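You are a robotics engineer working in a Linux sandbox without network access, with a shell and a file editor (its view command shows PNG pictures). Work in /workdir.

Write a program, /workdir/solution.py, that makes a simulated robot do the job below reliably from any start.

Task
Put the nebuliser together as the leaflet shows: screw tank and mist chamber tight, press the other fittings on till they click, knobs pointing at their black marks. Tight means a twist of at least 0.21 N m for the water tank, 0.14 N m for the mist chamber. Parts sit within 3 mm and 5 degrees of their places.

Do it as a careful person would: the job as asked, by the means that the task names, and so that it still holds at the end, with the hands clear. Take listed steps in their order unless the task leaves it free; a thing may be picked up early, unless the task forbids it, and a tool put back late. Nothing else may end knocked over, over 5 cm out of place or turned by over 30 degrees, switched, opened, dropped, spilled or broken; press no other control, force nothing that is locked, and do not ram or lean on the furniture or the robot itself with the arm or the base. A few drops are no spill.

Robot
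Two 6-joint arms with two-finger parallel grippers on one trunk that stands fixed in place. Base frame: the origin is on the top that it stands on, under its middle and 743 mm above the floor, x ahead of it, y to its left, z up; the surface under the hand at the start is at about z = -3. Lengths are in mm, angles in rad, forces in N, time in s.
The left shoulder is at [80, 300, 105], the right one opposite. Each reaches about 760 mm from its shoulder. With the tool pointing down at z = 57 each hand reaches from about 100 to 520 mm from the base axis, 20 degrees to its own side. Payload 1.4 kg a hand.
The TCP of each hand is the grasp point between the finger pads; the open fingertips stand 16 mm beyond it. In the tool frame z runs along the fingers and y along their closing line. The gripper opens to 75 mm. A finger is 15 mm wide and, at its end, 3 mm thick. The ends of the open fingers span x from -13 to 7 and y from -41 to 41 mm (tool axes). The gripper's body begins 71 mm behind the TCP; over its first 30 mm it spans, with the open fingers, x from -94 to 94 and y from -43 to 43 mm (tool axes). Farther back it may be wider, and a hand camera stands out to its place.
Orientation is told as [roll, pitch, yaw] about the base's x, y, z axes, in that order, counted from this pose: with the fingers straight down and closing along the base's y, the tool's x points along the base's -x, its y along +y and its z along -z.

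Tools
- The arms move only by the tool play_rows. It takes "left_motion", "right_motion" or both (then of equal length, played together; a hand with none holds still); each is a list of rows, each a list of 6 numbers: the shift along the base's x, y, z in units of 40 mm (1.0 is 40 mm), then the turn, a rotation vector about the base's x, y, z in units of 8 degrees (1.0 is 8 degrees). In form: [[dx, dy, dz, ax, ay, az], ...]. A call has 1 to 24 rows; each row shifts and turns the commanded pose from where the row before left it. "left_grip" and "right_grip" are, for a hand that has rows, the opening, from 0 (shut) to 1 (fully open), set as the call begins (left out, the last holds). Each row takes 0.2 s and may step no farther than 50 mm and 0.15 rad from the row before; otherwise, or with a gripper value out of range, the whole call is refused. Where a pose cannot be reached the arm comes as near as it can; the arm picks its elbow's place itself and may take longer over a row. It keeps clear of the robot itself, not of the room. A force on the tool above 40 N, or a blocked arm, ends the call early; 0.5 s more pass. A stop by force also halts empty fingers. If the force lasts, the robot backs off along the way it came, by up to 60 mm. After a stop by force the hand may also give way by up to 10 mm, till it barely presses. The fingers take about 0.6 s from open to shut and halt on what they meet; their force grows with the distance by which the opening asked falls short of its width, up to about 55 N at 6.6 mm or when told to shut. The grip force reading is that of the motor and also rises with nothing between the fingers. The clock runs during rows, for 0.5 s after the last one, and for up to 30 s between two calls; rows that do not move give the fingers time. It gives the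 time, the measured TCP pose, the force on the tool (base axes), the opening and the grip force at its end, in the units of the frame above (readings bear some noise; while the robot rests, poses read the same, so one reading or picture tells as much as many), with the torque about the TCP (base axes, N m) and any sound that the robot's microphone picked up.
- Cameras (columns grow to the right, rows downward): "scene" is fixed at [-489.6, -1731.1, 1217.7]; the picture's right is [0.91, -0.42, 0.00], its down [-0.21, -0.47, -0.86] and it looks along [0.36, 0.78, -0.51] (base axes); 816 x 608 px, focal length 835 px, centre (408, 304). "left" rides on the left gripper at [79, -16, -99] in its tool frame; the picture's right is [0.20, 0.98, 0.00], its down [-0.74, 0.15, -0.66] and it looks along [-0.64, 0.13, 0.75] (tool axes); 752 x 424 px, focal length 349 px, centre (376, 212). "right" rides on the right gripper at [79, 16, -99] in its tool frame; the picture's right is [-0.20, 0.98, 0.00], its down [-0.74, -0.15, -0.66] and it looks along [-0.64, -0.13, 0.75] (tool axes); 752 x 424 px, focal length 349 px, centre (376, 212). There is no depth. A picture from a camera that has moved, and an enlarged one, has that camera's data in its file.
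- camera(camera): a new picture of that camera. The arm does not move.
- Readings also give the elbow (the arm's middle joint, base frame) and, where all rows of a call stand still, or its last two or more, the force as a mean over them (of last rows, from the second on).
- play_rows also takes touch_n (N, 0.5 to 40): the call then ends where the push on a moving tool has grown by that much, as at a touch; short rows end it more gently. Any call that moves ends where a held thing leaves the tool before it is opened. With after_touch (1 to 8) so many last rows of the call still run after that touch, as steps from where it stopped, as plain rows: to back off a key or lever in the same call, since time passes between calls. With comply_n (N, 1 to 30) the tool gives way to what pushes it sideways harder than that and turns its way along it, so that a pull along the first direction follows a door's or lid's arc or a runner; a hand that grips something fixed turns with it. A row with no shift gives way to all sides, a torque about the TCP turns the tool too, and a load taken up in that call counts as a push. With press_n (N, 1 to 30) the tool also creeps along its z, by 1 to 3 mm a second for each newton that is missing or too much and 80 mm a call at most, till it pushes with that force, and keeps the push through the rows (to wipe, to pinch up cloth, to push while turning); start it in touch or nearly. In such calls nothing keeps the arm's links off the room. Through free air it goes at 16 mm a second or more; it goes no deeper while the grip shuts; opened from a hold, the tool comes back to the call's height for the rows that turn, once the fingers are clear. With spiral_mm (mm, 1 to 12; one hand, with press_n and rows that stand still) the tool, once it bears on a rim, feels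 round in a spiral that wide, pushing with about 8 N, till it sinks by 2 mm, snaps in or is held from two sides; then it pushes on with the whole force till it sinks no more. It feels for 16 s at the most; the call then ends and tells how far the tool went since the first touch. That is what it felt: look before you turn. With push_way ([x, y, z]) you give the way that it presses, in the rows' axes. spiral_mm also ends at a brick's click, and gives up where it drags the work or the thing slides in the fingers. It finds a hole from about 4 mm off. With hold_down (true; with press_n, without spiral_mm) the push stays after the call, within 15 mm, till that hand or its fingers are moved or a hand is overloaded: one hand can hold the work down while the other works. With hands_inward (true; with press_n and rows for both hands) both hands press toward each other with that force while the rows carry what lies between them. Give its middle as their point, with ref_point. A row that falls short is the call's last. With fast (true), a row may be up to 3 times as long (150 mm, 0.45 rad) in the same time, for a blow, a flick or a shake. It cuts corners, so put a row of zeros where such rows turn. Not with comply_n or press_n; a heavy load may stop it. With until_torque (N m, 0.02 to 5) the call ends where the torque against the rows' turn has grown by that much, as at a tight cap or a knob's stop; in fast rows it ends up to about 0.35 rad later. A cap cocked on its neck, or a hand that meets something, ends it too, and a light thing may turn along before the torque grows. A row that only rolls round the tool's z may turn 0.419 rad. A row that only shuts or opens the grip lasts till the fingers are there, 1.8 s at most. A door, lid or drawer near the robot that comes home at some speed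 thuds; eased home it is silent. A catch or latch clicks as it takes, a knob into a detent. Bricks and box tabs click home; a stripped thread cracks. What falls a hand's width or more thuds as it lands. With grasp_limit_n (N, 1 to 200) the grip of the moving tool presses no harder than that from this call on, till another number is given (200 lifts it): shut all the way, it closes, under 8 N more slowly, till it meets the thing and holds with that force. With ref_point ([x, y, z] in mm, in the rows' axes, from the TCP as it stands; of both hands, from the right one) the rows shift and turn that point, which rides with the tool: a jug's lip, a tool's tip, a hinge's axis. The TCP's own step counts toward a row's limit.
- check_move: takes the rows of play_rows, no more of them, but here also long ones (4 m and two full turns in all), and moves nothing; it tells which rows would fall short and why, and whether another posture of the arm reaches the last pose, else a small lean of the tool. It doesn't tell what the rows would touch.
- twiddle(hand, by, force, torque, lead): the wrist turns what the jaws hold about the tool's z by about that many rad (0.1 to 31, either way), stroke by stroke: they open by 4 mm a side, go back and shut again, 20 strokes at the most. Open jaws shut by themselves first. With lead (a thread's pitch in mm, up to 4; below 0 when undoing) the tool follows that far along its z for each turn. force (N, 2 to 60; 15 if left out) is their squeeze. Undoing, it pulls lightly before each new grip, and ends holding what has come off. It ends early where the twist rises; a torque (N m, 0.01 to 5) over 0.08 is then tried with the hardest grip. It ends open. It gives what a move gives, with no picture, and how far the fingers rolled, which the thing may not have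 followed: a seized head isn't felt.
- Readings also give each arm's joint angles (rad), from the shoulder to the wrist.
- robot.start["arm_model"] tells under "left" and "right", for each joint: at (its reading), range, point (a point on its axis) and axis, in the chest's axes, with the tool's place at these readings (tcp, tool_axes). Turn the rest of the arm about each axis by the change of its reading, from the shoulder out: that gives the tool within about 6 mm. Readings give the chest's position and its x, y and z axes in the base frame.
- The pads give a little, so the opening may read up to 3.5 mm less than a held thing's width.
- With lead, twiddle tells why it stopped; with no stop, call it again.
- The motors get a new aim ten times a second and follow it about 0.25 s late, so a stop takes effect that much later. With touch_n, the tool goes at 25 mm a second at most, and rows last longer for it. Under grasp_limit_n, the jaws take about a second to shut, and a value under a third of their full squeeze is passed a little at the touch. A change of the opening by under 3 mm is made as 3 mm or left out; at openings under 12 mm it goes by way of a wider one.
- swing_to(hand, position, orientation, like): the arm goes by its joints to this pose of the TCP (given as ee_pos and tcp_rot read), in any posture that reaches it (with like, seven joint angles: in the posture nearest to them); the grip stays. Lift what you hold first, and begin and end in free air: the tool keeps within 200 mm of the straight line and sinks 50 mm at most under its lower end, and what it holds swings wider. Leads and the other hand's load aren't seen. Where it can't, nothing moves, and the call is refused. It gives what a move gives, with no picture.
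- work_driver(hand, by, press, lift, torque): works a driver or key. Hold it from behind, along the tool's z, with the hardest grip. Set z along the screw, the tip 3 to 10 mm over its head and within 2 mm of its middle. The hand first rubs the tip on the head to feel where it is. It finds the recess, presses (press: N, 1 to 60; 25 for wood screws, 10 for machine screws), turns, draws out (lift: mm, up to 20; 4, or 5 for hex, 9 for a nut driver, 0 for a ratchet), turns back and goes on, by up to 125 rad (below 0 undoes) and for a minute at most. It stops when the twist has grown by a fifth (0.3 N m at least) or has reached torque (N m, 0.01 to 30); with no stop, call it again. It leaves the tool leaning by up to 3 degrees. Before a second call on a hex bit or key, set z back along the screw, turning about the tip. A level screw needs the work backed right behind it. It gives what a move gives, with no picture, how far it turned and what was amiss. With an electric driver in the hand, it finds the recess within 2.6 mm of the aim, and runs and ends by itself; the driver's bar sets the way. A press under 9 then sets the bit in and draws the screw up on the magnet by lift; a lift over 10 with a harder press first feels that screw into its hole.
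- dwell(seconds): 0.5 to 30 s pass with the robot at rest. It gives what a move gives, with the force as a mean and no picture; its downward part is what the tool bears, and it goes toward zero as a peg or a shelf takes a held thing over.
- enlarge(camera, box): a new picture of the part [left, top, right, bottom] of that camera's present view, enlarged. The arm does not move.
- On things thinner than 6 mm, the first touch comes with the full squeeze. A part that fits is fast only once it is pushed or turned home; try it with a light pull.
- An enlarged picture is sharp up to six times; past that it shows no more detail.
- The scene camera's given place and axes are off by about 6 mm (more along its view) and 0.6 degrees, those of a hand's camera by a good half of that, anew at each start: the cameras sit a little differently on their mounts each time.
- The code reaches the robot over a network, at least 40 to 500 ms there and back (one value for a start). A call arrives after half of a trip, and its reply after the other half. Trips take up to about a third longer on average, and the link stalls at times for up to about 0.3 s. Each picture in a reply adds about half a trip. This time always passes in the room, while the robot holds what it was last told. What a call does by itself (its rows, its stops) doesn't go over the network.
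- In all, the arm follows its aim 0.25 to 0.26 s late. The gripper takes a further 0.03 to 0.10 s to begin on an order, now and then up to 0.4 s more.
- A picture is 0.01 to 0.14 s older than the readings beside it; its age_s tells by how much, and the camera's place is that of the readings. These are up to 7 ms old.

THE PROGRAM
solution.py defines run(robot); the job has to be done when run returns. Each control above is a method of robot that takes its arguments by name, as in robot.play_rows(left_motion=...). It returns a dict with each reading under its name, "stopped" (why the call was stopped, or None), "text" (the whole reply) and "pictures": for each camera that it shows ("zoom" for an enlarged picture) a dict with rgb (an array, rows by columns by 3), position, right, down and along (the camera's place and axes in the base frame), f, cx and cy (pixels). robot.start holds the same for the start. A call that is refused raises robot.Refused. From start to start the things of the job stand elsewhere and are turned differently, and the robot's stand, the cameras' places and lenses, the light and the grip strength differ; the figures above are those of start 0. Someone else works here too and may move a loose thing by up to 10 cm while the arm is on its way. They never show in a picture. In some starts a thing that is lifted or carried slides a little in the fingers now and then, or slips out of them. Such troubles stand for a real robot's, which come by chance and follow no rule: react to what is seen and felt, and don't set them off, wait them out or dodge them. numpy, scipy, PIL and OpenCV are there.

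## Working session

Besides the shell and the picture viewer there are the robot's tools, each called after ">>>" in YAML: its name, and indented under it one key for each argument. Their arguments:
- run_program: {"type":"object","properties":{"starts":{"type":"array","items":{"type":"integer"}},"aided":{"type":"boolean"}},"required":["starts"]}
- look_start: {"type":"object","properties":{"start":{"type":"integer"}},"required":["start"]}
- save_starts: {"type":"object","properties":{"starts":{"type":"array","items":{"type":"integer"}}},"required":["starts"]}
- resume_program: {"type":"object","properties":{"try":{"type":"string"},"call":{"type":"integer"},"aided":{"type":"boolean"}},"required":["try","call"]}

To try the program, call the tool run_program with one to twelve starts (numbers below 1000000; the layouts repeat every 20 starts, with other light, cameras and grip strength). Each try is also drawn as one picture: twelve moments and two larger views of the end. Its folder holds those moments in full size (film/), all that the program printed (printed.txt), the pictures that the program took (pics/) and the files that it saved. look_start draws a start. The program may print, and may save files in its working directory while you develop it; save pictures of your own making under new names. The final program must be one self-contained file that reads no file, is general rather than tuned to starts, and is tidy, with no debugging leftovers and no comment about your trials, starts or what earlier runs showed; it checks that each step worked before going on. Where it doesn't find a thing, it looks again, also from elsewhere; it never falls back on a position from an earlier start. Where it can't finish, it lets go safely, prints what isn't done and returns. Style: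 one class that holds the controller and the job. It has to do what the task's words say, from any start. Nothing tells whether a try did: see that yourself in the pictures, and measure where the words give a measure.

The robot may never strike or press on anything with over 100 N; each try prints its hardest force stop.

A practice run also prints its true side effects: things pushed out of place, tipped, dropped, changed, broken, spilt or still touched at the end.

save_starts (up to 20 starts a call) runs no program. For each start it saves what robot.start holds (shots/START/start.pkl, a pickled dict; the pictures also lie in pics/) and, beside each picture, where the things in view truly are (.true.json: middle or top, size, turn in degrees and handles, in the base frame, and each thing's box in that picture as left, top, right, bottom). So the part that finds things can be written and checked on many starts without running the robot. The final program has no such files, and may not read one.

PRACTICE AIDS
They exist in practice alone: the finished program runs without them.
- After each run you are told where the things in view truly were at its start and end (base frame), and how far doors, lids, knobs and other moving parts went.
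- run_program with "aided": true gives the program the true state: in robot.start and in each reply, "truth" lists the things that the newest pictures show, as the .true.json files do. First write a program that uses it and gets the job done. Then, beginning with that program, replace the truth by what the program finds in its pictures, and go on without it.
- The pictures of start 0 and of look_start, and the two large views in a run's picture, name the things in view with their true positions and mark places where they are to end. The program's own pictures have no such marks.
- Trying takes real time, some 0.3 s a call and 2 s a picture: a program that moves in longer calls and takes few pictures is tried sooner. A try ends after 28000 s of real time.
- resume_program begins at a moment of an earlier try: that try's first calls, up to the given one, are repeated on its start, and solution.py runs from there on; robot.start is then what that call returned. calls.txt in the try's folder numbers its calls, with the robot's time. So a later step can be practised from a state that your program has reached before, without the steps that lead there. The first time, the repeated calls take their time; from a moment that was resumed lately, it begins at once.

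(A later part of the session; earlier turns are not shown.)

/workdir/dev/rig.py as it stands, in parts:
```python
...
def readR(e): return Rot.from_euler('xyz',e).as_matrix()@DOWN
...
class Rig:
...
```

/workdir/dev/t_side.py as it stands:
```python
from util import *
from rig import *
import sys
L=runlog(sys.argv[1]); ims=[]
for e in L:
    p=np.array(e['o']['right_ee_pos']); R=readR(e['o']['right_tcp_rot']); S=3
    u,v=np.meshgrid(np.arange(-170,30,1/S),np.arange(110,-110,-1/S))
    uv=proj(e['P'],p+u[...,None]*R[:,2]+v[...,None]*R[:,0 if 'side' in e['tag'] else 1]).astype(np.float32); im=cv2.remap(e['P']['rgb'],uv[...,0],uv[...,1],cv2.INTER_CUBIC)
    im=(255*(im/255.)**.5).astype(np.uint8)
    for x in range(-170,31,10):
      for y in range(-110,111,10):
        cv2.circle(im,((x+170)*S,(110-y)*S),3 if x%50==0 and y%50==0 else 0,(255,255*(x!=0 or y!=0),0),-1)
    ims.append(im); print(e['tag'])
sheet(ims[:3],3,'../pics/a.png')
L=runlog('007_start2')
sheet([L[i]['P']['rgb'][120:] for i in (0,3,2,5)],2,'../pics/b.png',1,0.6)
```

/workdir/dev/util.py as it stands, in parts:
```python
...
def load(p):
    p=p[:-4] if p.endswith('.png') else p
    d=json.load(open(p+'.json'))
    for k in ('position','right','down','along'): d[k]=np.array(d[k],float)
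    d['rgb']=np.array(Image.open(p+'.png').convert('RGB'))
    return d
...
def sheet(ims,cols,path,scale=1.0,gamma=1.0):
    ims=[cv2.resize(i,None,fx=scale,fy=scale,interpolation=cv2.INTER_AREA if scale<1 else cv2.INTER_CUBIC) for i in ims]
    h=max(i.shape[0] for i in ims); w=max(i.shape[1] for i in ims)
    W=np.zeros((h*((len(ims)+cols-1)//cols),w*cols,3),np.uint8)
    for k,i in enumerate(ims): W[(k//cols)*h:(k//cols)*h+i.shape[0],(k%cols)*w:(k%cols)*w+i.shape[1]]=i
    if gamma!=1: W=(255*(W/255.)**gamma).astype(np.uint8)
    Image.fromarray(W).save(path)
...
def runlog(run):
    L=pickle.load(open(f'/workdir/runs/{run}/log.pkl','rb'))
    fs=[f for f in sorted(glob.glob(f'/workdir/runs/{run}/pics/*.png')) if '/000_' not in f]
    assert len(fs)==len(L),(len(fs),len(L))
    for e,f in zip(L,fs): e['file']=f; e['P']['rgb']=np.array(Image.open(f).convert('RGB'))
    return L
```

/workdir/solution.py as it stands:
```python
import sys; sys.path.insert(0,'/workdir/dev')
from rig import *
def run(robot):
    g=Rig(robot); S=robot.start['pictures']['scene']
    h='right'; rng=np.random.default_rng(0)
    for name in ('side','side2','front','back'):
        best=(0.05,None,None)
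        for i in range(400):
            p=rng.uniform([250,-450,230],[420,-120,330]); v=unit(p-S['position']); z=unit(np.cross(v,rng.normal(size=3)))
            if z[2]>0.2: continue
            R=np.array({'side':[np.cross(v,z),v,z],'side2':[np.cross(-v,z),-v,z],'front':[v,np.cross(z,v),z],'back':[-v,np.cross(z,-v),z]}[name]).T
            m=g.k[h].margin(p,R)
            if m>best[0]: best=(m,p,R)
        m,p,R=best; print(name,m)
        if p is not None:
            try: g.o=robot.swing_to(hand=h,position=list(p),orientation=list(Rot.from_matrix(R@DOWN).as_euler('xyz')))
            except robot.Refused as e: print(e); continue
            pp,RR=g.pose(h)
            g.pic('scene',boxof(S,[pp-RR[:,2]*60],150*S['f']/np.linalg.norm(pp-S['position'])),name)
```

>>> run_program:
  starts: [17]
  aided: true

```text
start 17: the program ran to its end; ended at 8 s after 8 calls; force stops 0; side effects: none; picture: runs/008_start17/film.png
truly, at the start (base frame, mm): nebuliser unit middle [257.0, 3.0, 31.0], turned -167.0 degrees; dose cup middle [234.0, 207.0, 21.0], turned -78.0 degrees; mist baffle middle [277.0, 275.0, 28.0], turned -78.0 degrees; air filter middle [354.0, -285.0, 16.0], turned -73.0 degrees; water tank middle [321.0, 338.0, 23.0], turned -78.0 degrees; mist chamber middle [209.0, 319.0, 33.0], turned -78.0 degrees; pleated tube middle [345.0, 232.0, 24.0], turned -78.0 degrees; mouthpiece middle [446.0, -190.0, 18.0], turned -73.0 degrees; filter cover middle [343.0, -217.0, 18.0], turned -73.0 degrees; battery pack middle [488.0, -299.0, 26.0], turned -53.0 degrees; timer knob middle [363.0, -353.0, 11.0], turned -48.0 degrees; mist knob middle [427.0, -331.0, 11.0], turned -108.0 degrees; controls tray middle [410.0, -267.0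, 5.0], turned -73.0 degrees; chamber tray middle [278.0, 271.0, 6.0], turned -78.0 degrees; nebuliser leaflet middle [542.0, 141.0, 131.0], turned -77.0 degrees
truly, at the end (base frame, mm): nebuliser unit middle [257.0, 3.0, 31.0], turned -167.0 degrees; dose cup middle [234.0, 207.0, 21.0], turned -78.0 degrees; mist baffle middle [277.0, 275.0, 28.0], turned -78.0 degrees; air filter middle [354.0, -285.0, 16.0], turned -73.0 degrees; water tank middle [321.0, 338.0, 23.0], turned -78.0 degrees; mist chamber middle [209.0, 319.0, 33.0], turned -78.0 degrees; pleated tube middle [345.0, 232.0, 24.0], turned -78.0 degrees; mouthpiece middle [446.0, -190.0, 18.0], turned -73.0 degrees; filter cover middle [343.0, -217.0, 18.0], turned -73.0 degrees; battery pack middle [488.0, -299.0, 26.0], turned -53.0 degrees; timer knob middle [363.0, -353.0, 11.0], turned -48.0 degrees; mist knob middle [427.0, -331.0, 11.0], turned -108.0 degrees; chamber tray middle [278.0, 271.0, 6.0], turned -78.0 degrees; nebuliser leaflet middle [542.0, 141.0, 131.0], turned -77.0 degrees; controls tray middle [410.0, -267.0, 5.0], turned -73.0 degrees
side 0.6882199178937212
side2 0.05196228357711563
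front 0.6333903974074224
back 0.4791144580451694
```

```bash
cd /workdir/dev && python3 t_side.py 008_start17
```

```text
side
side2
front
back
```

View /workdir/pics/a.png

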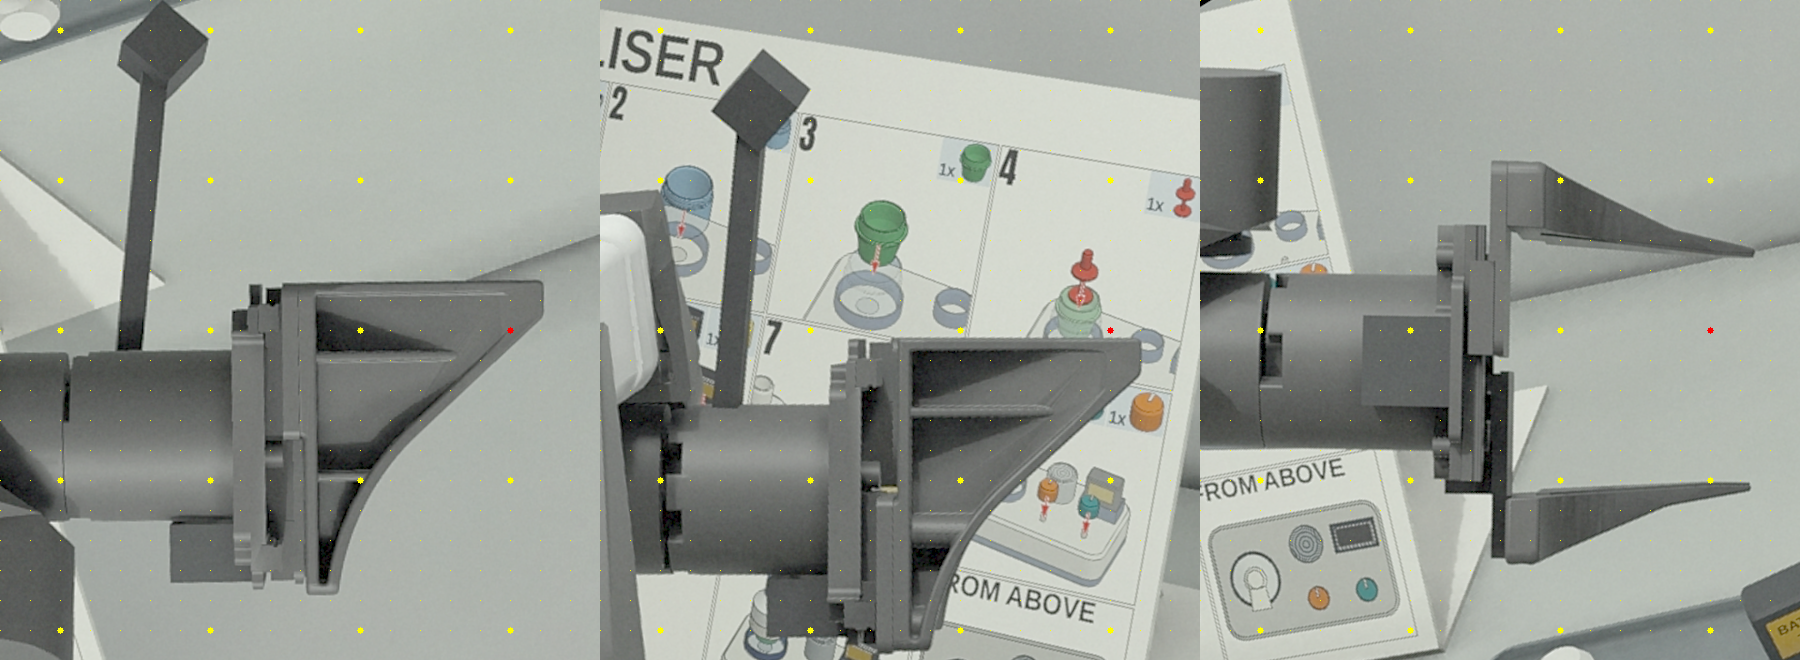

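View /workdir/pics/b.png

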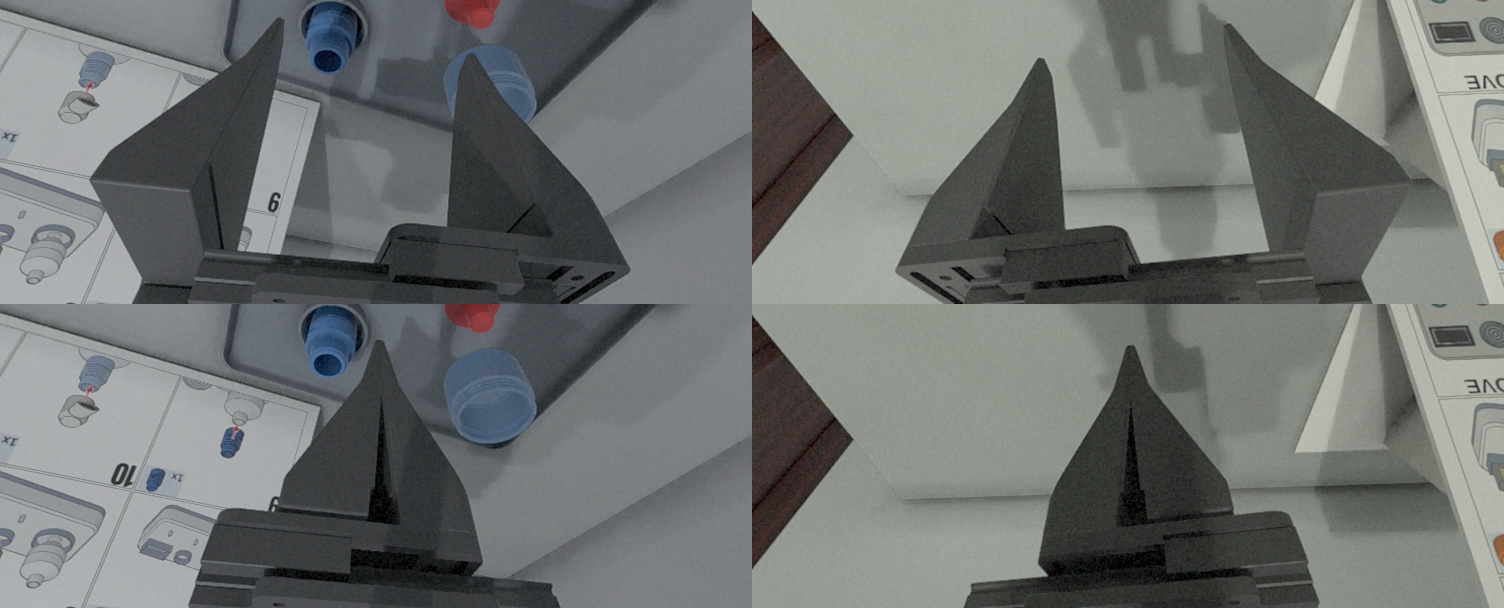

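```bash
cd /workdir
mkdir -p src && cat > src/a_geometry.py <<'EOF'
"""Assembles the nebuliser with two arms, guided by fitting its parts' shapes to the pictures.

Lengths are in mm and angles in rad. A pose is a 4x4 matrix.
"""
from types import SimpleNamespace

import cv2
import numpy as np
from scipy.spatial.transform import Rotation

# ---------------------------------------------------------------- geometry

UP = np.array([0.0, 0.0, 1.0])
FINGERS_DOWN = np.diag([-1.0, 1.0, -1.0])
norm = np.linalg.norm


def rot(vector):
    return cv2.Rodrigues(np.array(vector, float))[0]


def rot_z(angle):
    return rot([0, 0, angle])


def turn_of(matrix):
    return Rotation.from_matrix(matrix).as_rotvec()


def pose(place=(0, 0, 0), axes=None):
    result = np.eye(4)
    result[:3, 3] = place
    if axes is not None:
        result[:3, :3] = axes
    return result


def nudge(six):
    """The pose given by a shift and a rotation vector."""
    return pose(six[:3], rot(six[3:]))


def inverse(frame):
    return np.linalg.inv(frame)


def apply(frame, points):
    return np.asarray(points, float) @ frame[:3, :3].T + frame[:3, 3]


def wrap(angle):
    return (angle + np.pi) % (2 * np.pi) - np.pi


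def unit_length(vectors):
    return vectors / np.maximum(norm(vectors, axis=-1, keepdims=True), 1e-9)


def spread(counts):
    """For groups of the given sizes: each member's group and its rank in it."""
    group = np.repeat(np.arange(len(counts)), counts)
    return group, np.arange(len(group)) - (np.cumsum(counts) - counts)[group]


# ---------------------------------------------------------------- shapes

PAINTS = {
    "ground": (95, 95, 99), "white": (150, 150, 150), "grey": (105, 107, 112), "steel": (75, 76, 79),
    "black": (26, 26, 27), "finger": (38, 38, 38), "clear": (112, 114, 120), "navy": (24, 34, 64),
    "water": (58, 82, 118), "green": (30, 84, 46), "red": (112, 24, 26), "blue": (30, 62, 114),
    "yellow": (140, 116, 50), "orange": (145, 72, 20), "teal": (26, 88, 98), "label": (96, 70, 14),
}
PAINT = {name: index for index, name in enumerate(PAINTS)}


def skin(rings, paints, closed=False):
    """The surface over a stack of outlines; a paint holds from its outline to the next."""
    rings = np.array(rings, float)
    count, size = rings.shape[:2]
    here = np.arange(count * size).reshape(count, size)
    ahead = np.roll(here, -1, axis=1)
    points = rings.reshape(-1, 3)
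    faces = np.stack([here[:-1], ahead[:-1], ahead[1:], here[1:]], -1).reshape(-1, 4)
    corner = points[faces]
    normals = unit_length(np.cross(corner[:, 2] - corner[:, 0], corner[:, 3] - corner[:, 1]))
    paint = np.repeat([PAINT[name] for name in paints[:count - 1]], size)
    face = here[:-1]
    around = np.stack([here, ahead, np.vstack([face[:1], face]), np.vstack([face, face[-1:]])], -1)
    along = np.stack([face, here[1:], face, np.roll(face, 1, axis=1)], -1)
    edges = np.vstack([around[:count - closed].reshape(-1, 4), along.reshape(-1, 4)])
    real = norm(normals, axis=1) > 0.5
    edges = edges[(norm(points[edges[:, 0]] - points[edges[:, 1]], axis=1) > 1e-6) & real[edges[:, 2:]].all(1)]
    one, other = edges[:, 2], edges[:, 3]
    sharp = (one == other) | (paint[one] != paint[other]) | ((normals[one] * normals[other]).sum(1) < 0.85)
    return SimpleNamespace(points=points, faces=faces, normals=normals, paint=paint, edges=edges, sharp=sharp)


def join(*meshes):
    first_point = np.cumsum([0] + [len(mesh.points) for mesh in meshes])
    first_face = np.cumsum([0] + [len(mesh.faces) for mesh in meshes])
    whole = SimpleNamespace(**{key: np.concatenate([getattr(mesh, key) for mesh in meshes])
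                               for key in ("points", "normals", "paint", "sharp")})
    whole.faces = np.vstack([mesh.faces + p for mesh, p in zip(meshes, first_point)])
    whole.edges = np.vstack([mesh.edges + [p, p, f, f] for mesh, p, f in zip(meshes, first_point, first_face)])
    return whole


def turned(paint, profile, at=(0, 0), sides=48):
    """A round body from (radius, height) pairs that run up its outside and down its inside."""
    angle = np.arange(sides) * 2 * np.pi / sides
    rings = [np.c_[at[0] + r * np.cos(angle), at[1] + r * np.sin(angle), np.full(sides, z)] for r, z in profile]
    return skin(rings, [paint] * len(profile) if isinstance(paint, str) else paint)


def boxy(paint, core, profile, at=(0, 0), steps=7):
    """A profile led round a rectangle of half sides `core`; one step gives square corners."""
    arc = np.linspace(0, np.pi / 2, steps)
    quarter = np.c_[np.cos(arc), np.sin(arc)] if steps > 1 else np.ones((1, 2))
    signs = np.repeat([(1, 1), (-1, 1), (-1, -1), (1, -1)], steps, axis=0)
    outward = signs * np.vstack([quarter, quarter[::-1]] * 2)
    rings = [np.c_[at + signs * core + r * outward, np.full(len(signs), z)] for r, z in profile]
    return skin(rings, [paint] * len(profile) if isinstance(paint, str) else paint)


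def patch(paint, outline):
    """A flat strip, its outline given anticlockwise."""
    outline = np.array(outline, float)
    return skin([outline, (outline + outline[::-1]) / 2], [paint], closed=True)


def plain(mesh):
    """The same surface without edges to look for."""
    mesh.edges, mesh.sharp = mesh.edges[:0], mesh.sharp[:0]
    return mesh


def block(paint, core, profile):
    """A boxy body with a flat top."""
    sides = boxy(paint, core, profile)
    rim = sides.points.reshape(len(profile), -1, 3)[-1]
    return join(sides, plain(patch(paint if isinstance(paint, str) else paint[-1], rim)))


EOF
cat > src/b_shapes.py <<'EOF'
def unit_shape():
    deck, socket, well, bay = 50.0, (-63.0, 0), (12.4, 29.0), (76.1, 29.0)
    pieces = [
        block(["navy", "white", "white"], (95.0, 48.0), [(20.0, 0.5), (20.0, 9.0), (20.0, 46.0), (16.0, deck)]),
        turned("navy", [(32.3, deck), (32.3, 61.0), (30.3, 61.0), (28.6, 59.0), (28.6, deck)], socket),
        turned("steel", [(11.0, deck + 1e-1), (0, deck + 1e-1)], socket, 32),
        turned("navy", [(18.0, deck), (18.0, 62.0), (16.5, 62.0), (14.6, 60.0), (14.6, deck)], well),
        boxy("navy", (25.6, 13.6), [(3.0, deck), (3.0, 68.0), (2.0, 68.0), (0, 66.0), (0, deck)], bay, 1)]
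    sweep = np.linspace(-0.72, 1.2, 12)
    for x, paint in ((12.5, "orange"), (76.0, "teal")):
        middle = np.array([x, -34.0, deck + 1e-1])
        arc = np.c_[np.cos(sweep), np.sin(sweep), 0 * sweep]
        pieces += [turned("grey", [(4.0, deck), (4.0, 60.1), (0, 60.1)], middle[:2], 16),
                   patch(paint, middle + np.vstack([20.1 * arc, 17.4 * arc[::-1]])),
                   patch("black", middle + [(-3.5, 24.0, 0), (0, 16.6, 0), (3.5, 24.0, 0)])]
    return join(*pieces)


def tank_shape():
    return turned("water", [(27.0, 0), (28.0, 1.0), (28.0, 29.5), (26.0, 31.5), (26.0, 40.5), (25.0, 42.0),
                            (23.5, 42.0), (22.8, 41.0), (22.8, 2.5), (0, 2.5)])


def cup_shape():
    return turned("green", [(17.5, 0), (22.0, 22.5), (22.0, 27.0), (25.6, 27.0), (25.6, 28.7), (22.1, 28.7),
                            (22.1, 38.0), (20.6, 38.0), (19.5, 37.0), (19.5, 23.0), (15.0, 2.0), (0, 2.0)])


def baffle_shape():
    return turned("red", [(14.0, 0.5), (14.0, 2.0), (3.0, 2.0), (3.0, 29.0), (15.0, 29.0), (15.0, 30.3),
                          (6.0, 36.3), (6.0, 53.0), (5.0, 54.0), (0, 54.0)], sides=36)


def chamber_shape():
    return turned(["grey", "clear", "clear", "white", "white", "white", "grey", "clear"],
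                  [(29.7, 0), (29.7, 14.5), (29.5, 35.0), (11.0, 50.0), (11.0, 62.3), (9.6, 64.0), (8.0, 64.0),
                   (8.0, 50.0), (0, 50.0)])


def filter_shape():
    return turned("yellow", [(13.0, 0), (14.0, 1.5), (14.0, 26.5), (12.5, 28.0), (0, 28.0)])


def battery_shape():
    label = [(-20.0, -13.0, 20.1), (20.0, -13.0, 20.1), (20.0, -13.0, 40.0), (-20.0, -13.0, 40.0)]
    return join(block("black", (22.0, 10.0), [(3, 1.0), (3, 48.5), (1.5, 50.0)]),
                patch("label", np.array(label) - [0, 1e-1, 0]))


def cover_shape():
    rings = [(r, 32.0) for r in (20.0, 14.8, 13.2, 9.8, 8.2, 4.8, 3.2, 0)]
    return turned(["grey"] * 2 + ["grey", "black"] * 4, [(22.0, 0), (22.0, 30.0)] + rings)


def knob_shape(paint):
    pointer = [(-1.2, 3.0, 18.2), (1.2, 3.0, 18.2), (1.2, 13.5, 18.2), (-1.2, 13.5, 18.2)]
    return join(turned(paint, [(14.0, 0), (14.0, 16.0), (12.0, 18.0), (0, 18.0)]), patch("white", pointer))


def tube_shape():
    return turned("blue", [(14.7, 0), (14.7, 29.5), (11.0, 32.0), (11.0, 43.3), (9.6, 45.0), (8.0, 45.0),
                           (8.0, 0)])


def mouthpiece_shape():
    angle = np.arange(24) * np.pi / 12
    ovals = [np.c_[a * np.cos(angle), np.full(24, -y), z + b * np.sin(angle)]
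             for a, b, y, z in ((9.5, 7.0, 8, 21.0), (13.0, 5.5, 36.0, 24.0), (11.5, 4.0, 36.0, 24.0),
                                (0, 0, 36.0, 24.0))]
    return join(turned("white", [(14.7, 0), (14.7, 28.0), (10.6, 32.5), (0, 32.5)]),
                skin(ovals, ["white", "white", "black"]))


def finger_shape(side):
    """One finger in the tool's frame, its pad at y = 0."""
    cuts = ((-62, 7.0, -95, 2.5, 26.0), (-52.0, 7.0, -95, 2.5, 26.0), (-35, 7.0, -51.0, 1.0, 18.0),
            (-12.0, 7.0, -30.0, 0, 7.5), (16, 7.0, -5.0, 0, 2.0))
    rings = [[(front, side * inner, z), (front, side * outer, z), (back, side * outer, z),
              (back, side * inner, z)][::side] for z, front, back, inner, outer in cuts]
    return join(skin(rings, ["finger"] * 4), plain(patch("finger", rings[-1])))


SHAPES = {
    "unit": unit_shape(), "water tank": tank_shape(), "dose cup": cup_shape(), "mist baffle": baffle_shape(),
    "mist chamber": chamber_shape(), "air filter": filter_shape(), "battery pack": battery_shape(),
    "filter cover": cover_shape(), "timer knob": knob_shape("orange"), "mist knob": knob_shape("teal"),
    "pleated tube": tube_shape(), "mouthpiece": mouthpiece_shape(),
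    "finger+": finger_shape(1), "finger-": finger_shape(-1),
    "palm": plain(block("finger", (51, 62), [(1, -90), (1, -62)])),
}
SHAPES["palm"].points[:, 0] -= 44


EOF
cat > src/c_vision.py <<'EOF'
# ---------------------------------------------------------------- pictures

def looks(rgb):
    """Log brightness and two hue values, the latter the same in light and shade."""
    rgb = np.asarray(rgb, np.float32)
    red, green, blue = rgb[..., 0], rgb[..., 1], rgb[..., 2]
    level = (red + green + blue) / 3 + 8
    return np.stack([np.log(level), (red - green) / level, ((red + green) / 2 - blue) / level], -1)


LOOKS = looks(list(PAINTS.values()))
HUE_SLACK = 0.1 + 0.3 * norm(LOOKS[:, 1:], axis=1)
HUE_SLACK[[PAINT["ground"], PAINT["clear"]]] = 0.2


def develop(picture):
    """A camera's reply as a view with even brightness and no colour cast."""
    rgb = cv2.GaussianBlur(np.asarray(picture["rgb"], np.float32), (0, 0), 0.6)
    pixels = rgb[::6, ::6].reshape(-1, 3)
    level = pixels.mean(1)
    light = pixels[level >= np.percentile(level, 60)]
    cast = np.median(light / (light.mean(1, keepdims=True) + 1e-3), axis=0)
    rgb *= (135 / (np.percentile(level, 92) + 1) / np.maximum(cast, 0.2)).astype(np.float32)
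    axes = Rotation.from_matrix(np.array([picture["right"], picture["down"], picture["along"]]).T).as_matrix()
    return SimpleNamespace(rgb=rgb, f=float(picture["f"]), centre=np.array([picture["cx"], picture["cy"]]) - 0.5,
                           told=pose(picture["position"], axes))


def shrunk(view, factor):
    if factor <= 1:
        return view
    rows, columns = (size // factor for size in view.rgb.shape[:2])
    rgb = cv2.resize(view.rgb[:rows * factor, :columns * factor], (columns, rows), interpolation=cv2.INTER_AREA)
    return SimpleNamespace(rgb=rgb, f=view.f / factor, centre=(view.centre + 0.5) / factor - 0.5)


def project(view, points):
    return view.centre + view.f * points[..., :2] / np.maximum(points[..., 2:], 1)


def inside(view, pixels, margin=0):
    return ((pixels >= margin) & (pixels <= np.array(view.rgb.shape[1::-1]) - 1 - margin)).all(-1)


def sample(image, pixels):
    """The image's values at a table of pixels."""
    return cv2.remap(image, pixels.astype(np.float32), None, cv2.INTER_LINEAR, borderMode=cv2.BORDER_REPLICATE)


def stage(view, meshes, frames):
    """The faces that look toward the camera, of meshes posed in the camera's frame."""
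    corners, planes, paints, owners, bodies = [], [], [], [], []
    for index, (mesh, frame) in enumerate(zip(meshes, frames)):
        points, normals = apply(frame, mesh.points), mesh.normals @ frame[:3, :3].T
        offset = (normals * points[mesh.faces[:, 0]]).sum(1)
        front = offset < -1e-6
        shown = front & (points[mesh.faces, 2].min(1) > 8)
        corners.append(project(view, points)[mesh.faces[shown]])
        planes.append(normals[shown] / offset[shown, None])
        paints.append(mesh.paint[shown])
        owners.append(np.full(shown.sum(), index))
        bodies.append((points, front))
    return SimpleNamespace(corners=np.concatenate(corners), planes=np.concatenate(planes), bodies=bodies,
                           paint=np.concatenate(paints + [[0]]), owner=np.concatenate(owners + [[-1]]))


def first_hit(view, scene, pixels):
    """The nearest face (-1 for none) and its depth at each pixel."""
    low, high = scene.corners.min(1), scene.corners.max(1)
    order = np.argsort(pixels[:, 0])
    columns, rows = pixels[order].T
    begin = np.searchsorted(columns, low[:, 0])
    face, rank = spread(np.searchsorted(columns, high[:, 0]) - begin)
    ray = begin[face] + rank
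    near = (rows[ray] >= low[face, 1]) & (rows[ray] <= high[face, 1])
    face, ray = face[near], order[ray[near]]
    arms = scene.corners[face] - pixels[ray, None]
    ahead = np.roll(arms, -1, axis=1)
    within = (arms[..., 0] * ahead[..., 1] - arms[..., 1] * ahead[..., 0] <= 1e-6).all(1)
    face, ray = face[within], ray[within]
    plane = scene.planes[face]
    depth = 1 / np.maximum((plane[:, :2] * (pixels[ray] - view.centre)).sum(1) / view.f + plane[:, 2], 1e-6)
    back_to_front = np.argsort(-depth)
    nearest, distance = np.full(len(pixels), -1), np.full(len(pixels), np.inf)
    nearest[ray[back_to_front]], distance[ray[back_to_front]] = face[back_to_front], depth[back_to_front]
    return nearest, distance


def visible_edges(view, meshes, frames, wanted, gap):
    """Points every `gap` pixels on the edges that the wanted meshes show, with the paint on both sides."""
    scene = stage(view, meshes, frames)
    found = []
    for index in wanted:
        mesh, (points, front) = meshes[index], scene.bodies[index]
        one, other = front[mesh.edges[:, 2]], front[mesh.edges[:, 3]]
        drawn = ((one != other) | (mesh.sharp & one)) & (points[mesh.edges[:, :2], 2].min(1) > 15)
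        edges = mesh.edges[drawn]
        run = project(view, points[edges[:, 1]]) - project(view, points[edges[:, 0]])
        length = norm(run, axis=1)
        ends = np.cumsum(length)
        marks = np.arange(gap / 2, length.sum() - 1e-6, gap)
        edge = np.searchsorted(ends, marks)
        share = ((ends[edge] - marks) / length[edge])[:, None]
        local = share * mesh.points[edges[edge, 0]] + (1 - share) * mesh.points[edges[edge, 1]]
        found.append((np.full(len(edge), index), local, apply(frames[index], local),
                      unit_length(run[edge, ::-1] * [1, -1]), (one != other)[drawn][edge], edges[edge, :2], share))
    body, local, point, normal, outline, ends, share = (np.concatenate(column) for column in zip(*found))
    pixel = project(view, point)
    keep = np.flatnonzero(inside(view, pixel, 3))
    probes = pixel[keep] + np.array([0, -1.5, 1.5])[:, None, None] * normal[keep]
    face, depth = (value.reshape(3, -1) for value in first_hit(view, scene, probes.reshape(-1, 2)))
    seen = depth[0] > point[keep, 2] - 0.6
    keep = keep[seen]
    return SimpleNamespace(body=body[keep], local=local[keep], point=point[keep], pixel=pixel[keep],
                           normal=normal[keep], outline=outline[keep], paint=scene.paint[face[1:, seen]],
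                           ends=ends[keep], share=share[keep])


def hue_match(seen, paint):
    miss = (seen[..., 1] - LOOKS[paint, 1]) ** 2 + (seen[..., 2] - LOOKS[paint, 2]) ** 2
    return 1 / (1 + (miss / (2 * HUE_SLACK[paint] ** 2)) ** 2)


def edge_match(before, after, paint):
    """How well (0 to 1) the looks on the two sides of edges suit their paints."""
    first, second = paint[0][:, None], paint[1][:, None]
    step, wanted = after - before, LOOKS[second] - LOOKS[first]
    hue = np.hypot(wanted[..., 1], wanted[..., 2])
    hue_step = (step[..., 1] * wanted[..., 1] + step[..., 2] * wanted[..., 2]) / (hue ** 2 + 1e-6)
    right_way = np.where(hue > 0.3, np.clip(hue_step * 2.5, 0.03, 1),
                         np.where(abs(wanted[..., 0]) > 0.6,
                                  np.clip(step[..., 0] / (wanted[..., 0] + 1e-6) * 2.5, 0.05, 1), 0.6))
    return right_way * (0.1 + 0.9 * hue_match(before, first)) * (0.1 + 0.9 * hue_match(after, second))


def edge_scores(image, pixels, normals, paint):
    """How much the image of looks has the expected edge at each of a table of pixels."""
    before, after = sample(image, pixels - 1.2 * normals), sample(image, pixels + 1.2 * normals)
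    step = after - before
    contrast = step[..., 0] ** 2 + step[..., 1] ** 2 + step[..., 2] ** 2
    return edge_match(before, after, paint) * contrast / (contrast + 0.01)


def find_edges(view, edges, reach):
    """The likeliest places of each edge point along its normal: offsets and their weights."""
    offsets = np.arange(-reach - 3, reach + 4)
    line = edges.pixel[:, None] + offsets[:, None] * edges.normal[:, None]
    tangent = edges.normal[:, None, ::-1] * [1, -1]
    profile = sum(sample(view.rgb, line + side * tangent) for side in (-1.3, 0, 1.3)) / 3
    slope = norm(profile[:, 2:] - profile[:, :-2], axis=2)
    left, middle, right = slope[:, 1:-3], slope[:, 2:-2], slope[:, 3:-1]
    peak = (middle >= left) & (middle > right)
    place = offsets[3:-3] + np.clip((right - left) / (2 * (2 * middle - left - right) + 1e-6), -0.5, 0.5)
    seen = looks(profile)
    weight = peak * edge_match(seen[:, 1:-5], seen[:, 5:-1], edges.paint) * middle ** 2 / (middle ** 2 + 150)
    best = np.argsort(-weight, axis=1)[:, :4]
    return np.take_along_axis(place, best, 1), np.take_along_axis(weight, best, 1)


def edge_slopes(view, edges, slopes, directions):
    """Pixels that each edge point goes along its direction for a unit change of each unknown."""
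    x, y, z = edges.point.T
    pull = np.c_[directions, -(directions[:, 0] * x + directions[:, 1] * y) / z] * (view.f / z)[:, None]
    lever = (pull[:, :, None] * np.c_[edges.local, np.ones(len(z))][:, None]).reshape(-1, 12)
    result = np.zeros((len(z), slopes.shape[0]))
    for body in np.unique(edges.body):
        own = edges.body == body
        result[own] = lever[own] @ slopes[:, body, :3].reshape(-1, 12).T
    return result


EOF
cat > dev/core.py <<'EOF'
import sys
for _f in ('a_geometry','b_shapes','c_vision'):
    exec(open(f'/workdir/src/{_f}.py').read())
def numslopes(fn,x):
    F=np.array(fn(x)); return F,np.array([(np.array(fn(x+1e-5*e))-F)/1e-5 for e in np.eye(len(x))])
def coarse(view,meshes,fn,x,info,wanted,px):
    k=max(1,int(round(px/14))); v=shrunk(view,k); F,dF=numslopes(fn,x)
    E=visible_edges(v,meshes,F,wanted,1.5)
    if len(E.body)<10: return x
    r=np.arange(-14,15); sh=np.stack(np.meshgrid(r,r),-1).reshape(-1,2)
    S=edge_scores(looks(v.rgb),E.pixel[:,None]+sh,E.normal[:,None],E.paint).mean(0)
    S=cv2.GaussianBlur(S.reshape(29,29),(0,0),0.7).ravel()
    b=sh[S.argmax()]
    J=np.vstack([edge_slopes(v,E,dF,np.tile(d,(len(E.body),1))) for d in ([1,0],[0,1.])]); t=np.repeat(b,len(E.body))
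    w=10/len(t)
    return x+np.linalg.solve(info+w*J.T@J,w*J.T@t)
def refine(view,meshes,fn,x,x0,info,wanted,levels,noise=1.5):
    for k in levels:
        v=shrunk(view,k); F,dF=numslopes(fn,x)
        E=visible_edges(v,meshes,F,wanted,3 if k==1 else 2)
        if len(E.body)<10: return x,None
        t,w=find_edges(v,E,6); J=edge_slopes(v,E,dF,E.normal); d=np.zeros(len(x))
        for sg in (2.5,2,1.5,1.2,1,.8,.7,.7):
            p=w*np.exp(-0.5*((t-(J@d)[:,None])/sg)**2); tot=p.sum(1)
            tb=(p*t).sum(1)/(tot+1e-9); W=tot/(tot+0.15)/noise**2
            H=J.T@(J*W[:,None]); d=np.linalg.solve(info+H,J.T@(W*tb)+info@(x0-x))
        x=x+d
    E.res=tb-J@d; E.tb=tb; E.W=W*noise**2; E.J=J; E.H=H; E.F=F
    return x,E
def draw(view,E,scale=1):
    im=(255*np.clip(view.rgb/200,0,1)**.7).astype(np.uint8)
    if scale!=1: im=cv2.resize(im,None,fx=scale,fy=scale,interpolation=cv2.INTER_CUBIC)
    if E is not None:
        for p,w in zip(E.pixel,getattr(E,'W',np.ones(len(E.body)))):
            u,v=np.round((p+.5)*scale-.5).astype(int); im[v:v+2,u:u+2]=(255,255,0) if w>0.4 else (255,0,0)
    return im
EOF
cat > dev/t_unit.py <<'EOF'
from util import runlog,sheet,pickle
from core import *
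from rig import readR
import time
def setup(e,name):
    v=develop(e['P']); t=e['truth']['nebuliser unit' if name=='unit' else name]; s=e['truth']['nebuliser unit']['size'][0]/230
    R=rot_z(np.radians(t['yaw'])); c=np.array([*t['centre'][:2],t['foot_top_z'][0]])
    if name=='mouthpiece': c=c+R@[0,10.6*s,0]
    B=inverse(v.told)@pose(c,R); meshes=[SHAPES[name]]; extra=[]
    h=e['cam']
    if h!='scene':
        T=inverse(v.told)@pose(e['o'][h+'_ee_pos'],readR(e['o'][h+'_tcp_rot'])); w=e['o'][h+'_gripper_width']/2
        meshes+=[SHAPES[k] for k in ('finger+','finger-','palm')]; extra=[T@pose([0,w,0]),T@pose([0,-w,0]),T]
    fn=lambda x:[nudge(x[:6])@B@np.diag([s,s,s,1])]+[nudge(x[6:12])@T for T in extra]
    return v,meshes,fn,s
if __name__=='__main__':
  ims=[]
  for run in ('006_start2','006_start9'):
    L=runlog(run); out={}
    for i,e in enumerate(L):
        if e['tag'] not in('cal','nebuliser unit','full'): continue
        t0=time.time(); v,meshes,fn,s=setup(e,'unit')
        info=np.diag(1/np.array([6]*3+[.05]*3+[2]*3+[.005]*3)**2); x0=np.zeros(12)
        x=coarse(v,meshes,fn,x0,info,[0],v.f*(0.13 if e['cam']!='scene' else .025))
        x,E=refine(v,meshes,fn,x,x0,info,[0],(4,4,2))
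        x,E=refine(v,meshes,fn,x,x0,info,[0,1,2][:len(meshes)],(2,1,1))
        u=E.body==0
        if i%6==0: print(run,i,e['cam'],x[:3].round(1),np.degrees(x[3:6]).round(1),x[6:9].round(1),u.sum(),E.W[u].mean().round(2),np.sqrt((E.W*E.res**2)[u].sum()/E.W[u].sum()).round(2),round(time.time()-t0,2))
        out[i]=x
        if i in (0,30,33,60) and run[-1]=='2': ims.append(draw(v,E)[:424,:752])
    pickle.dump(out,open(f'fit_{run}_unit.pkl','wb'))
  sheet(ims[1:3],2,'../pics/a.png')
EOF
cd dev && python3 t_unit.py
```

```text
006_start2 0 scene [-8.6  1.1  7.1] [0.1 0.7 0. ] [0. 0. 0.] 2405 0.47 0.65 0.19
006_start2 24 left [  6.7 -10.1   1.6] [ 0.8 -0.9 -2.1] [-3.4 -1.5  1.8] 2027 0.36 0.75 0.12
006_start2 30 left [ 5.5 -7.4  3. ] [ 0.4  0.4 -1.3] [-4.2 -1.5  2.8] 2191 0.36 0.74 0.12
006_start2 36 left [ 3.6 -1.4 13.8] [-0.   1.4  0.3] [-3.3 -1.7  1.6] 1402 0.36 0.75 0.09
006_start2 42 left [ 7.8 -5.3 10.5] [-0.2  0.7 -0.4] [-4.1 -1.6  2.4] 1406 0.41 0.75 0.1
006_start2 60 right [ -4.8 -11.8   9.4] [-2.1  2.5 -1.9] [-0.4 -0.2  1.8] 1522 0.39 0.75 0.09
006_start2 66 right [-5.6 -0.3  7. ] [ 0.3  2.6 -3. ] [5.1 1.1 3.3] 1925 0.42 0.61 0.12
006_start2 72 right [-7.9 -7.4 11.7] [-1.   3.1 -1.2] [-0.   1.  -0.9] 1529 0.33 0.74 0.08
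006_start2 78 right [-7.4 -1.9  5.1] [ 0.2  2.7 -2.6] [0.9 1.5 1.6] 1787 0.42 0.66 0.1
006_start9 0 scene [-2.6  7.  -4.5] [ 0.2  0.  -0.3] [0. 0. 0.] 2406 0.41 0.69 0.12
006_start9 24 left [-10.5  -4.2  -3.7] [-3.8  2.3 -1.2] [-1.9  3.8 -7. ] 1990 0.32 0.76 0.09
006_start9 30 left [-8.2 -3.  -5.2] [-2.3  1.1 -0.9] [-2.5  2.2 -3.1] 1970 0.44 0.61 0.1
006_start9 36 left [ -8.   -1.8 -11.2] [-1.4 -0.5 -2.9] [-2.3 -0.3  1.1] 1758 0.36 0.66 0.09
006_start9 42 left [-1.2 -9.4 -2. ] [-2.9  0.3 -1.2] [-1.   0.9 -1.4] 1487 0.39 0.74 0.08
006_start9 54 right [-6.5 -5.7  3.1] [0.8 2.8 1.2] [-0.6  0.6 -6.2] 2036 0.33 0.64 0.09
006_start9 60 right [-4.4 -9.2  2.4] [0.2 1.8 1.2] [-0.5  1.9 -7. ] 1823 0.32 0.76 0.08
006_start9 66 right [-10.5  -3.7   9.4] [1.4 1.2 1.1] [ 0.1  3.3 -6. ] 1537 0.32 0.77 0.07
006_start9 72 right [ 0.3  8.1 11.2] [ 0.8 -1.2 -2.8] [ 1.8  3.3 -0.1] 1522 0.46 0.67 0.08
006_start9 78 right [-5.7 -9.7 -0.9] [-1.3  2.9  1.3] [2.2 2.7 1.1] 1138 0.45 0.7 0.07
```

View /workdir/pics/a.png

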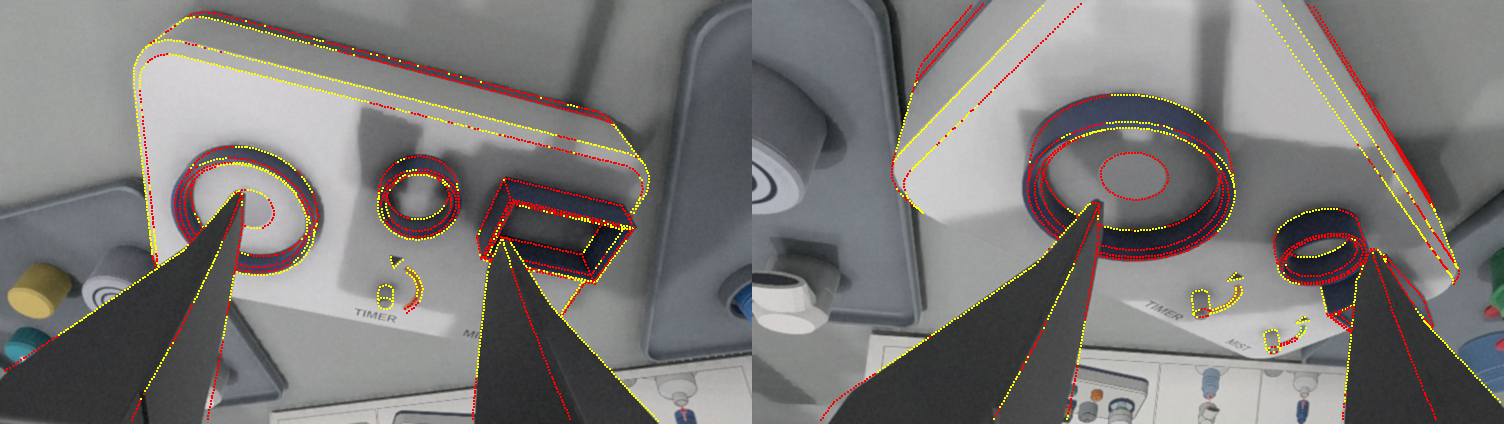

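```bash
cd /workdir && python3 - <<'EOF'
import re
s=open('src/c_vision.py').read()
a=s.index('def hue_match'); b=s.index('def edge_scores')
s=s[:a]+'''def hue_match(seen, paint):
    """How well (0 to 1) a hue suits a paint, which may look paler or deeper than it is."""
    red, yellow = LOOKS[paint, 1], LOOKS[paint, 2]
    depth = np.clip((seen[..., 1] * red + seen[..., 2] * yellow) / (red ** 2 + yellow ** 2 + 1e-6), 0.45, 1.4)
    miss = (seen[..., 1] - depth * red) ** 2 + (seen[..., 2] - depth * yellow) ** 2
    slack = HUE_SLACK[paint] + 0.22 * depth * np.hypot(red, yellow)
    return 1 / (1 + (miss / (2 * slack ** 2)) ** 2)


def edge_match(before, after, paint):
    """How well (0 to 1) the looks on the two sides of edges suit their paints."""
    first, second = paint[0][:, None], paint[1][:, None]
    step, wanted = after - before, LOOKS[second] - LOOKS[first]
    hue = np.hypot(wanted[..., 1], wanted[..., 2])
    by_hue, by_light = hue > 0.3, abs(wanted[..., 0]) > 0.75
    hue_step = (step[..., 1] * wanted[..., 1] + step[..., 2] * wanted[..., 2]) * (by_hue / (hue ** 2 + 1e-6))
    light_step = step[..., 0] * (by_light / (wanted[..., 0] + 1e-6))
    right_way = np.where(by_hue | by_light, np.clip(3 * np.maximum(hue_step, light_step), 0.04, 1), 0.6)
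    return right_way * (0.1 + 0.9 * hue_match(before, first)) * (0.1 + 0.9 * hue_match(after, second))


'''+s[b:]
s=s.replace('''HUE_SLACK = 0.1 + 0.3 * norm(LOOKS[:, 1:], axis=1)
HUE_SLACK[[PAINT["ground"], PAINT["clear"]]] = 0.2''','''HUE_SLACK = np.float32([{"ground": 0.2, "clear": 0.2, "navy": 0.16, "black": 0.15}.get(name, 0.1) for name in PAINTS])''')
s=s.replace("middle ** 2 / (middle ** 2 + 150)","middle ** 2 / (middle ** 2 + 100)")
open('src/c_vision.py','w').write(s)
EOF
cat > dev/calib.py <<'EOF'
# refine the float literals of one shape function against many pictures
from util import runlog,sheet,pickle
import core,re,sys
from core import *
from t_unit import setup
FN={'unit':'unit_shape()','water tank':'tank_shape()','dose cup':'cup_shape()','mist baffle':'baffle_shape()','mist chamber':'chamber_shape()','air filter':'filter_shape()','battery pack':'battery_shape()','filter cover':'cover_shape()','mist knob':'knob_shape("teal")','timer knob':'knob_shape("orange")','pleated tube':'tube_shape()','mouthpiece':'mouthpiece_shape()','finger+':'finger_shape(1)','finger-':'finger_shape(-1)'}
class Par:
    def __init__(s,name):
        s.all=open('/workdir/src/b_shapes.py').read(); f=FN[name].split('(')[0]
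        s.a=s.all.index('def '+f); s.b=s.all.index('\n\n\n',s.a); s.src=s.all[s.a:s.b]
        s.m=list(re.finditer(r'\d+\.\d+',s.src)); s.key=lambda m:(m.group(),s.src[:m.start()].rstrip('-')[-1]=='(')
        s.keys=list(dict.fromkeys(map(s.key,s.m))); s.p0=np.array([float(k[0]) for k in s.keys])
    def text(s,p,fmt=repr):
        return re.sub(r'\d+\.\d+',lambda m:fmt(float(p[s.keys.index(s.key(m))])),s.src)
    def mesh(s,p,name):
        g=dict(vars(core)); exec(s.text(p),g); return eval(FN[name],g)
    def save(s,p): open('/workdir/src/b_shapes.py','w').write(s.all[:s.a]+s.text(p,lambda v:repr(round(v,2)))+s.all[s.b:])
def calibrate(names,views,iters=5,tight={},sig=0.7):
    # views: dicts v,meshes,fn,x,x0,info,idx(list of mesh indices for names),wanted
    P=Par(names[0]); p=P.p0.copy(); pin=np.diag([1/tight.get(k[0],sig)**2 for k in P.keys])
    for it in range(iters):
        M=[P.mesh(p,n) for n in names]; dV=[np.array([(P.mesh(p+1e-3*e,n).points-m.points)/1e-3 for e in np.eye(len(p))]) for n,m in zip(names,M)]
        H=pin.copy(); g=pin@(P.p0-p); st=[]
        for V in views:
            for i,m in zip(V['idx'],M):
                if i is not None: V['meshes'][i]=m
            V['x'],E=refine(V['v'],V['meshes'],V['fn'],V['x'],V['x0'],V['info'],V['wanted'],(2,) if it<2 else (1,)); V['E']=E
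            if E is None: continue
            v=shrunk(V['v'],2 if it<2 else 1); x,y,z=E.point.T; n=E.normal
            pull=np.c_[n,-(n[:,0]*x+n[:,1]*y)/z]*(v.f/z)[:,None]; Jp=np.zeros((len(z),len(p)))
            for i,d in zip(V['idx'],dV):
                if i is None: continue
                o=E.body==i; D=E.share[o]*d[:,E.ends[o,0]]+(1-E.share[o])*d[:,E.ends[o,1]]
                Jp[o]=np.einsum('pnk,nk->np',D,pull[o]@E.F[i][:3,:3])
            W=E.W/1.5**2; A=np.linalg.inv(V['info']+E.H); B=Jp.T@(E.J*W[:,None])
            H+=Jp.T@(Jp*W[:,None])-B@A@B.T; g+=Jp.T@(W*E.res)
            o=np.isin(E.body,[i for i in V['idx'] if i is not None])
            if o.any(): st.append((E.W[o].mean(),np.sqrt((E.W*E.res**2)[o].sum()/(1e-9+E.W[o].sum()))))
        p=p+np.linalg.solve(H,g)
        if it in(2,iters-1): print(names[0],it,len(st),np.mean(st,0).round(3))
    return P,p
if __name__=='__main__':
    views=[]
    for run in ('006_start2','006_start9'):
        L=runlog(run); X=pickle.load(open(f'fit_{run}_unit.pkl','rb'))
        for i,x in X.items():
            v,meshes,fn,s=setup(L[i],'unit')
            views.append(dict(v=v,meshes=meshes,fn=fn,x=x,x0=x*0,info=np.diag(1/np.array([10]*3+[.05]*3+[3]*3+[.005]*3)**2),idx=[0],wanted=[0,1,2][:len(meshes)]))
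    P,p=calibrate(['unit'],views,9,{'95.0':.001,'0.5':.001,'20.0':.001})
    print(P.text(p,lambda v:'%.2f'%v)); P.save(p)
EOF
cd dev && python3 t_unit.py >/dev/null && python3 calib.py
```

```text
unit 2 102 [0.623 0.544]
unit 8 102 [0.645 0.457]
def unit_shape():
    deck, socket, well, bay = 46.66, (-64.10, 0), (12.01, 30.11), (76.26, 30.11)
    pieces = [
        block(["navy", "white", "white"], (95.00, 47.94), [(20.00, 0.50), (20.00, 10.16), (20.00, 41.13), (16.16, deck)]),
        turned("navy", [(32.87, deck), (32.87, 58.34), (31.05, 58.34), (28.71, 54.73), (28.71, deck)], socket),
        turned("steel", [(10.97, deck + 1e-1), (0, deck + 1e-1)], socket, 32),
        turned("navy", [(17.90, deck), (17.90, 60.72), (17.01, 60.72), (14.79, 57.91), (14.79, deck)], well),
        boxy("navy", (25.43, 13.35), [(3.38, deck), (3.38, 64.56), (2.98, 64.56), (0, 61.73), (0, deck)], bay, 1)]
    sweep = np.linspace(-0.69, 1.15, 12)
    for x, paint in ((12.16, "orange"), (76.35, "teal")):
        middle = np.array([x, -34.06, deck + 1e-1])
        arc = np.c_[np.cos(sweep), np.sin(sweep), 0 * sweep]
        pieces += [turned("grey", [(3.98, deck), (3.98, 57.91), (0, 57.91)], middle[:2], 16),
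                   patch(paint, middle + np.vstack([20.26 * arc, 17.31 * arc[::-1]])),
                   patch("black", middle + [(-3.46, 24.02, 0), (0, 15.94, 0), (3.46, 24.02, 0)])]
    return join(*pieces)
```

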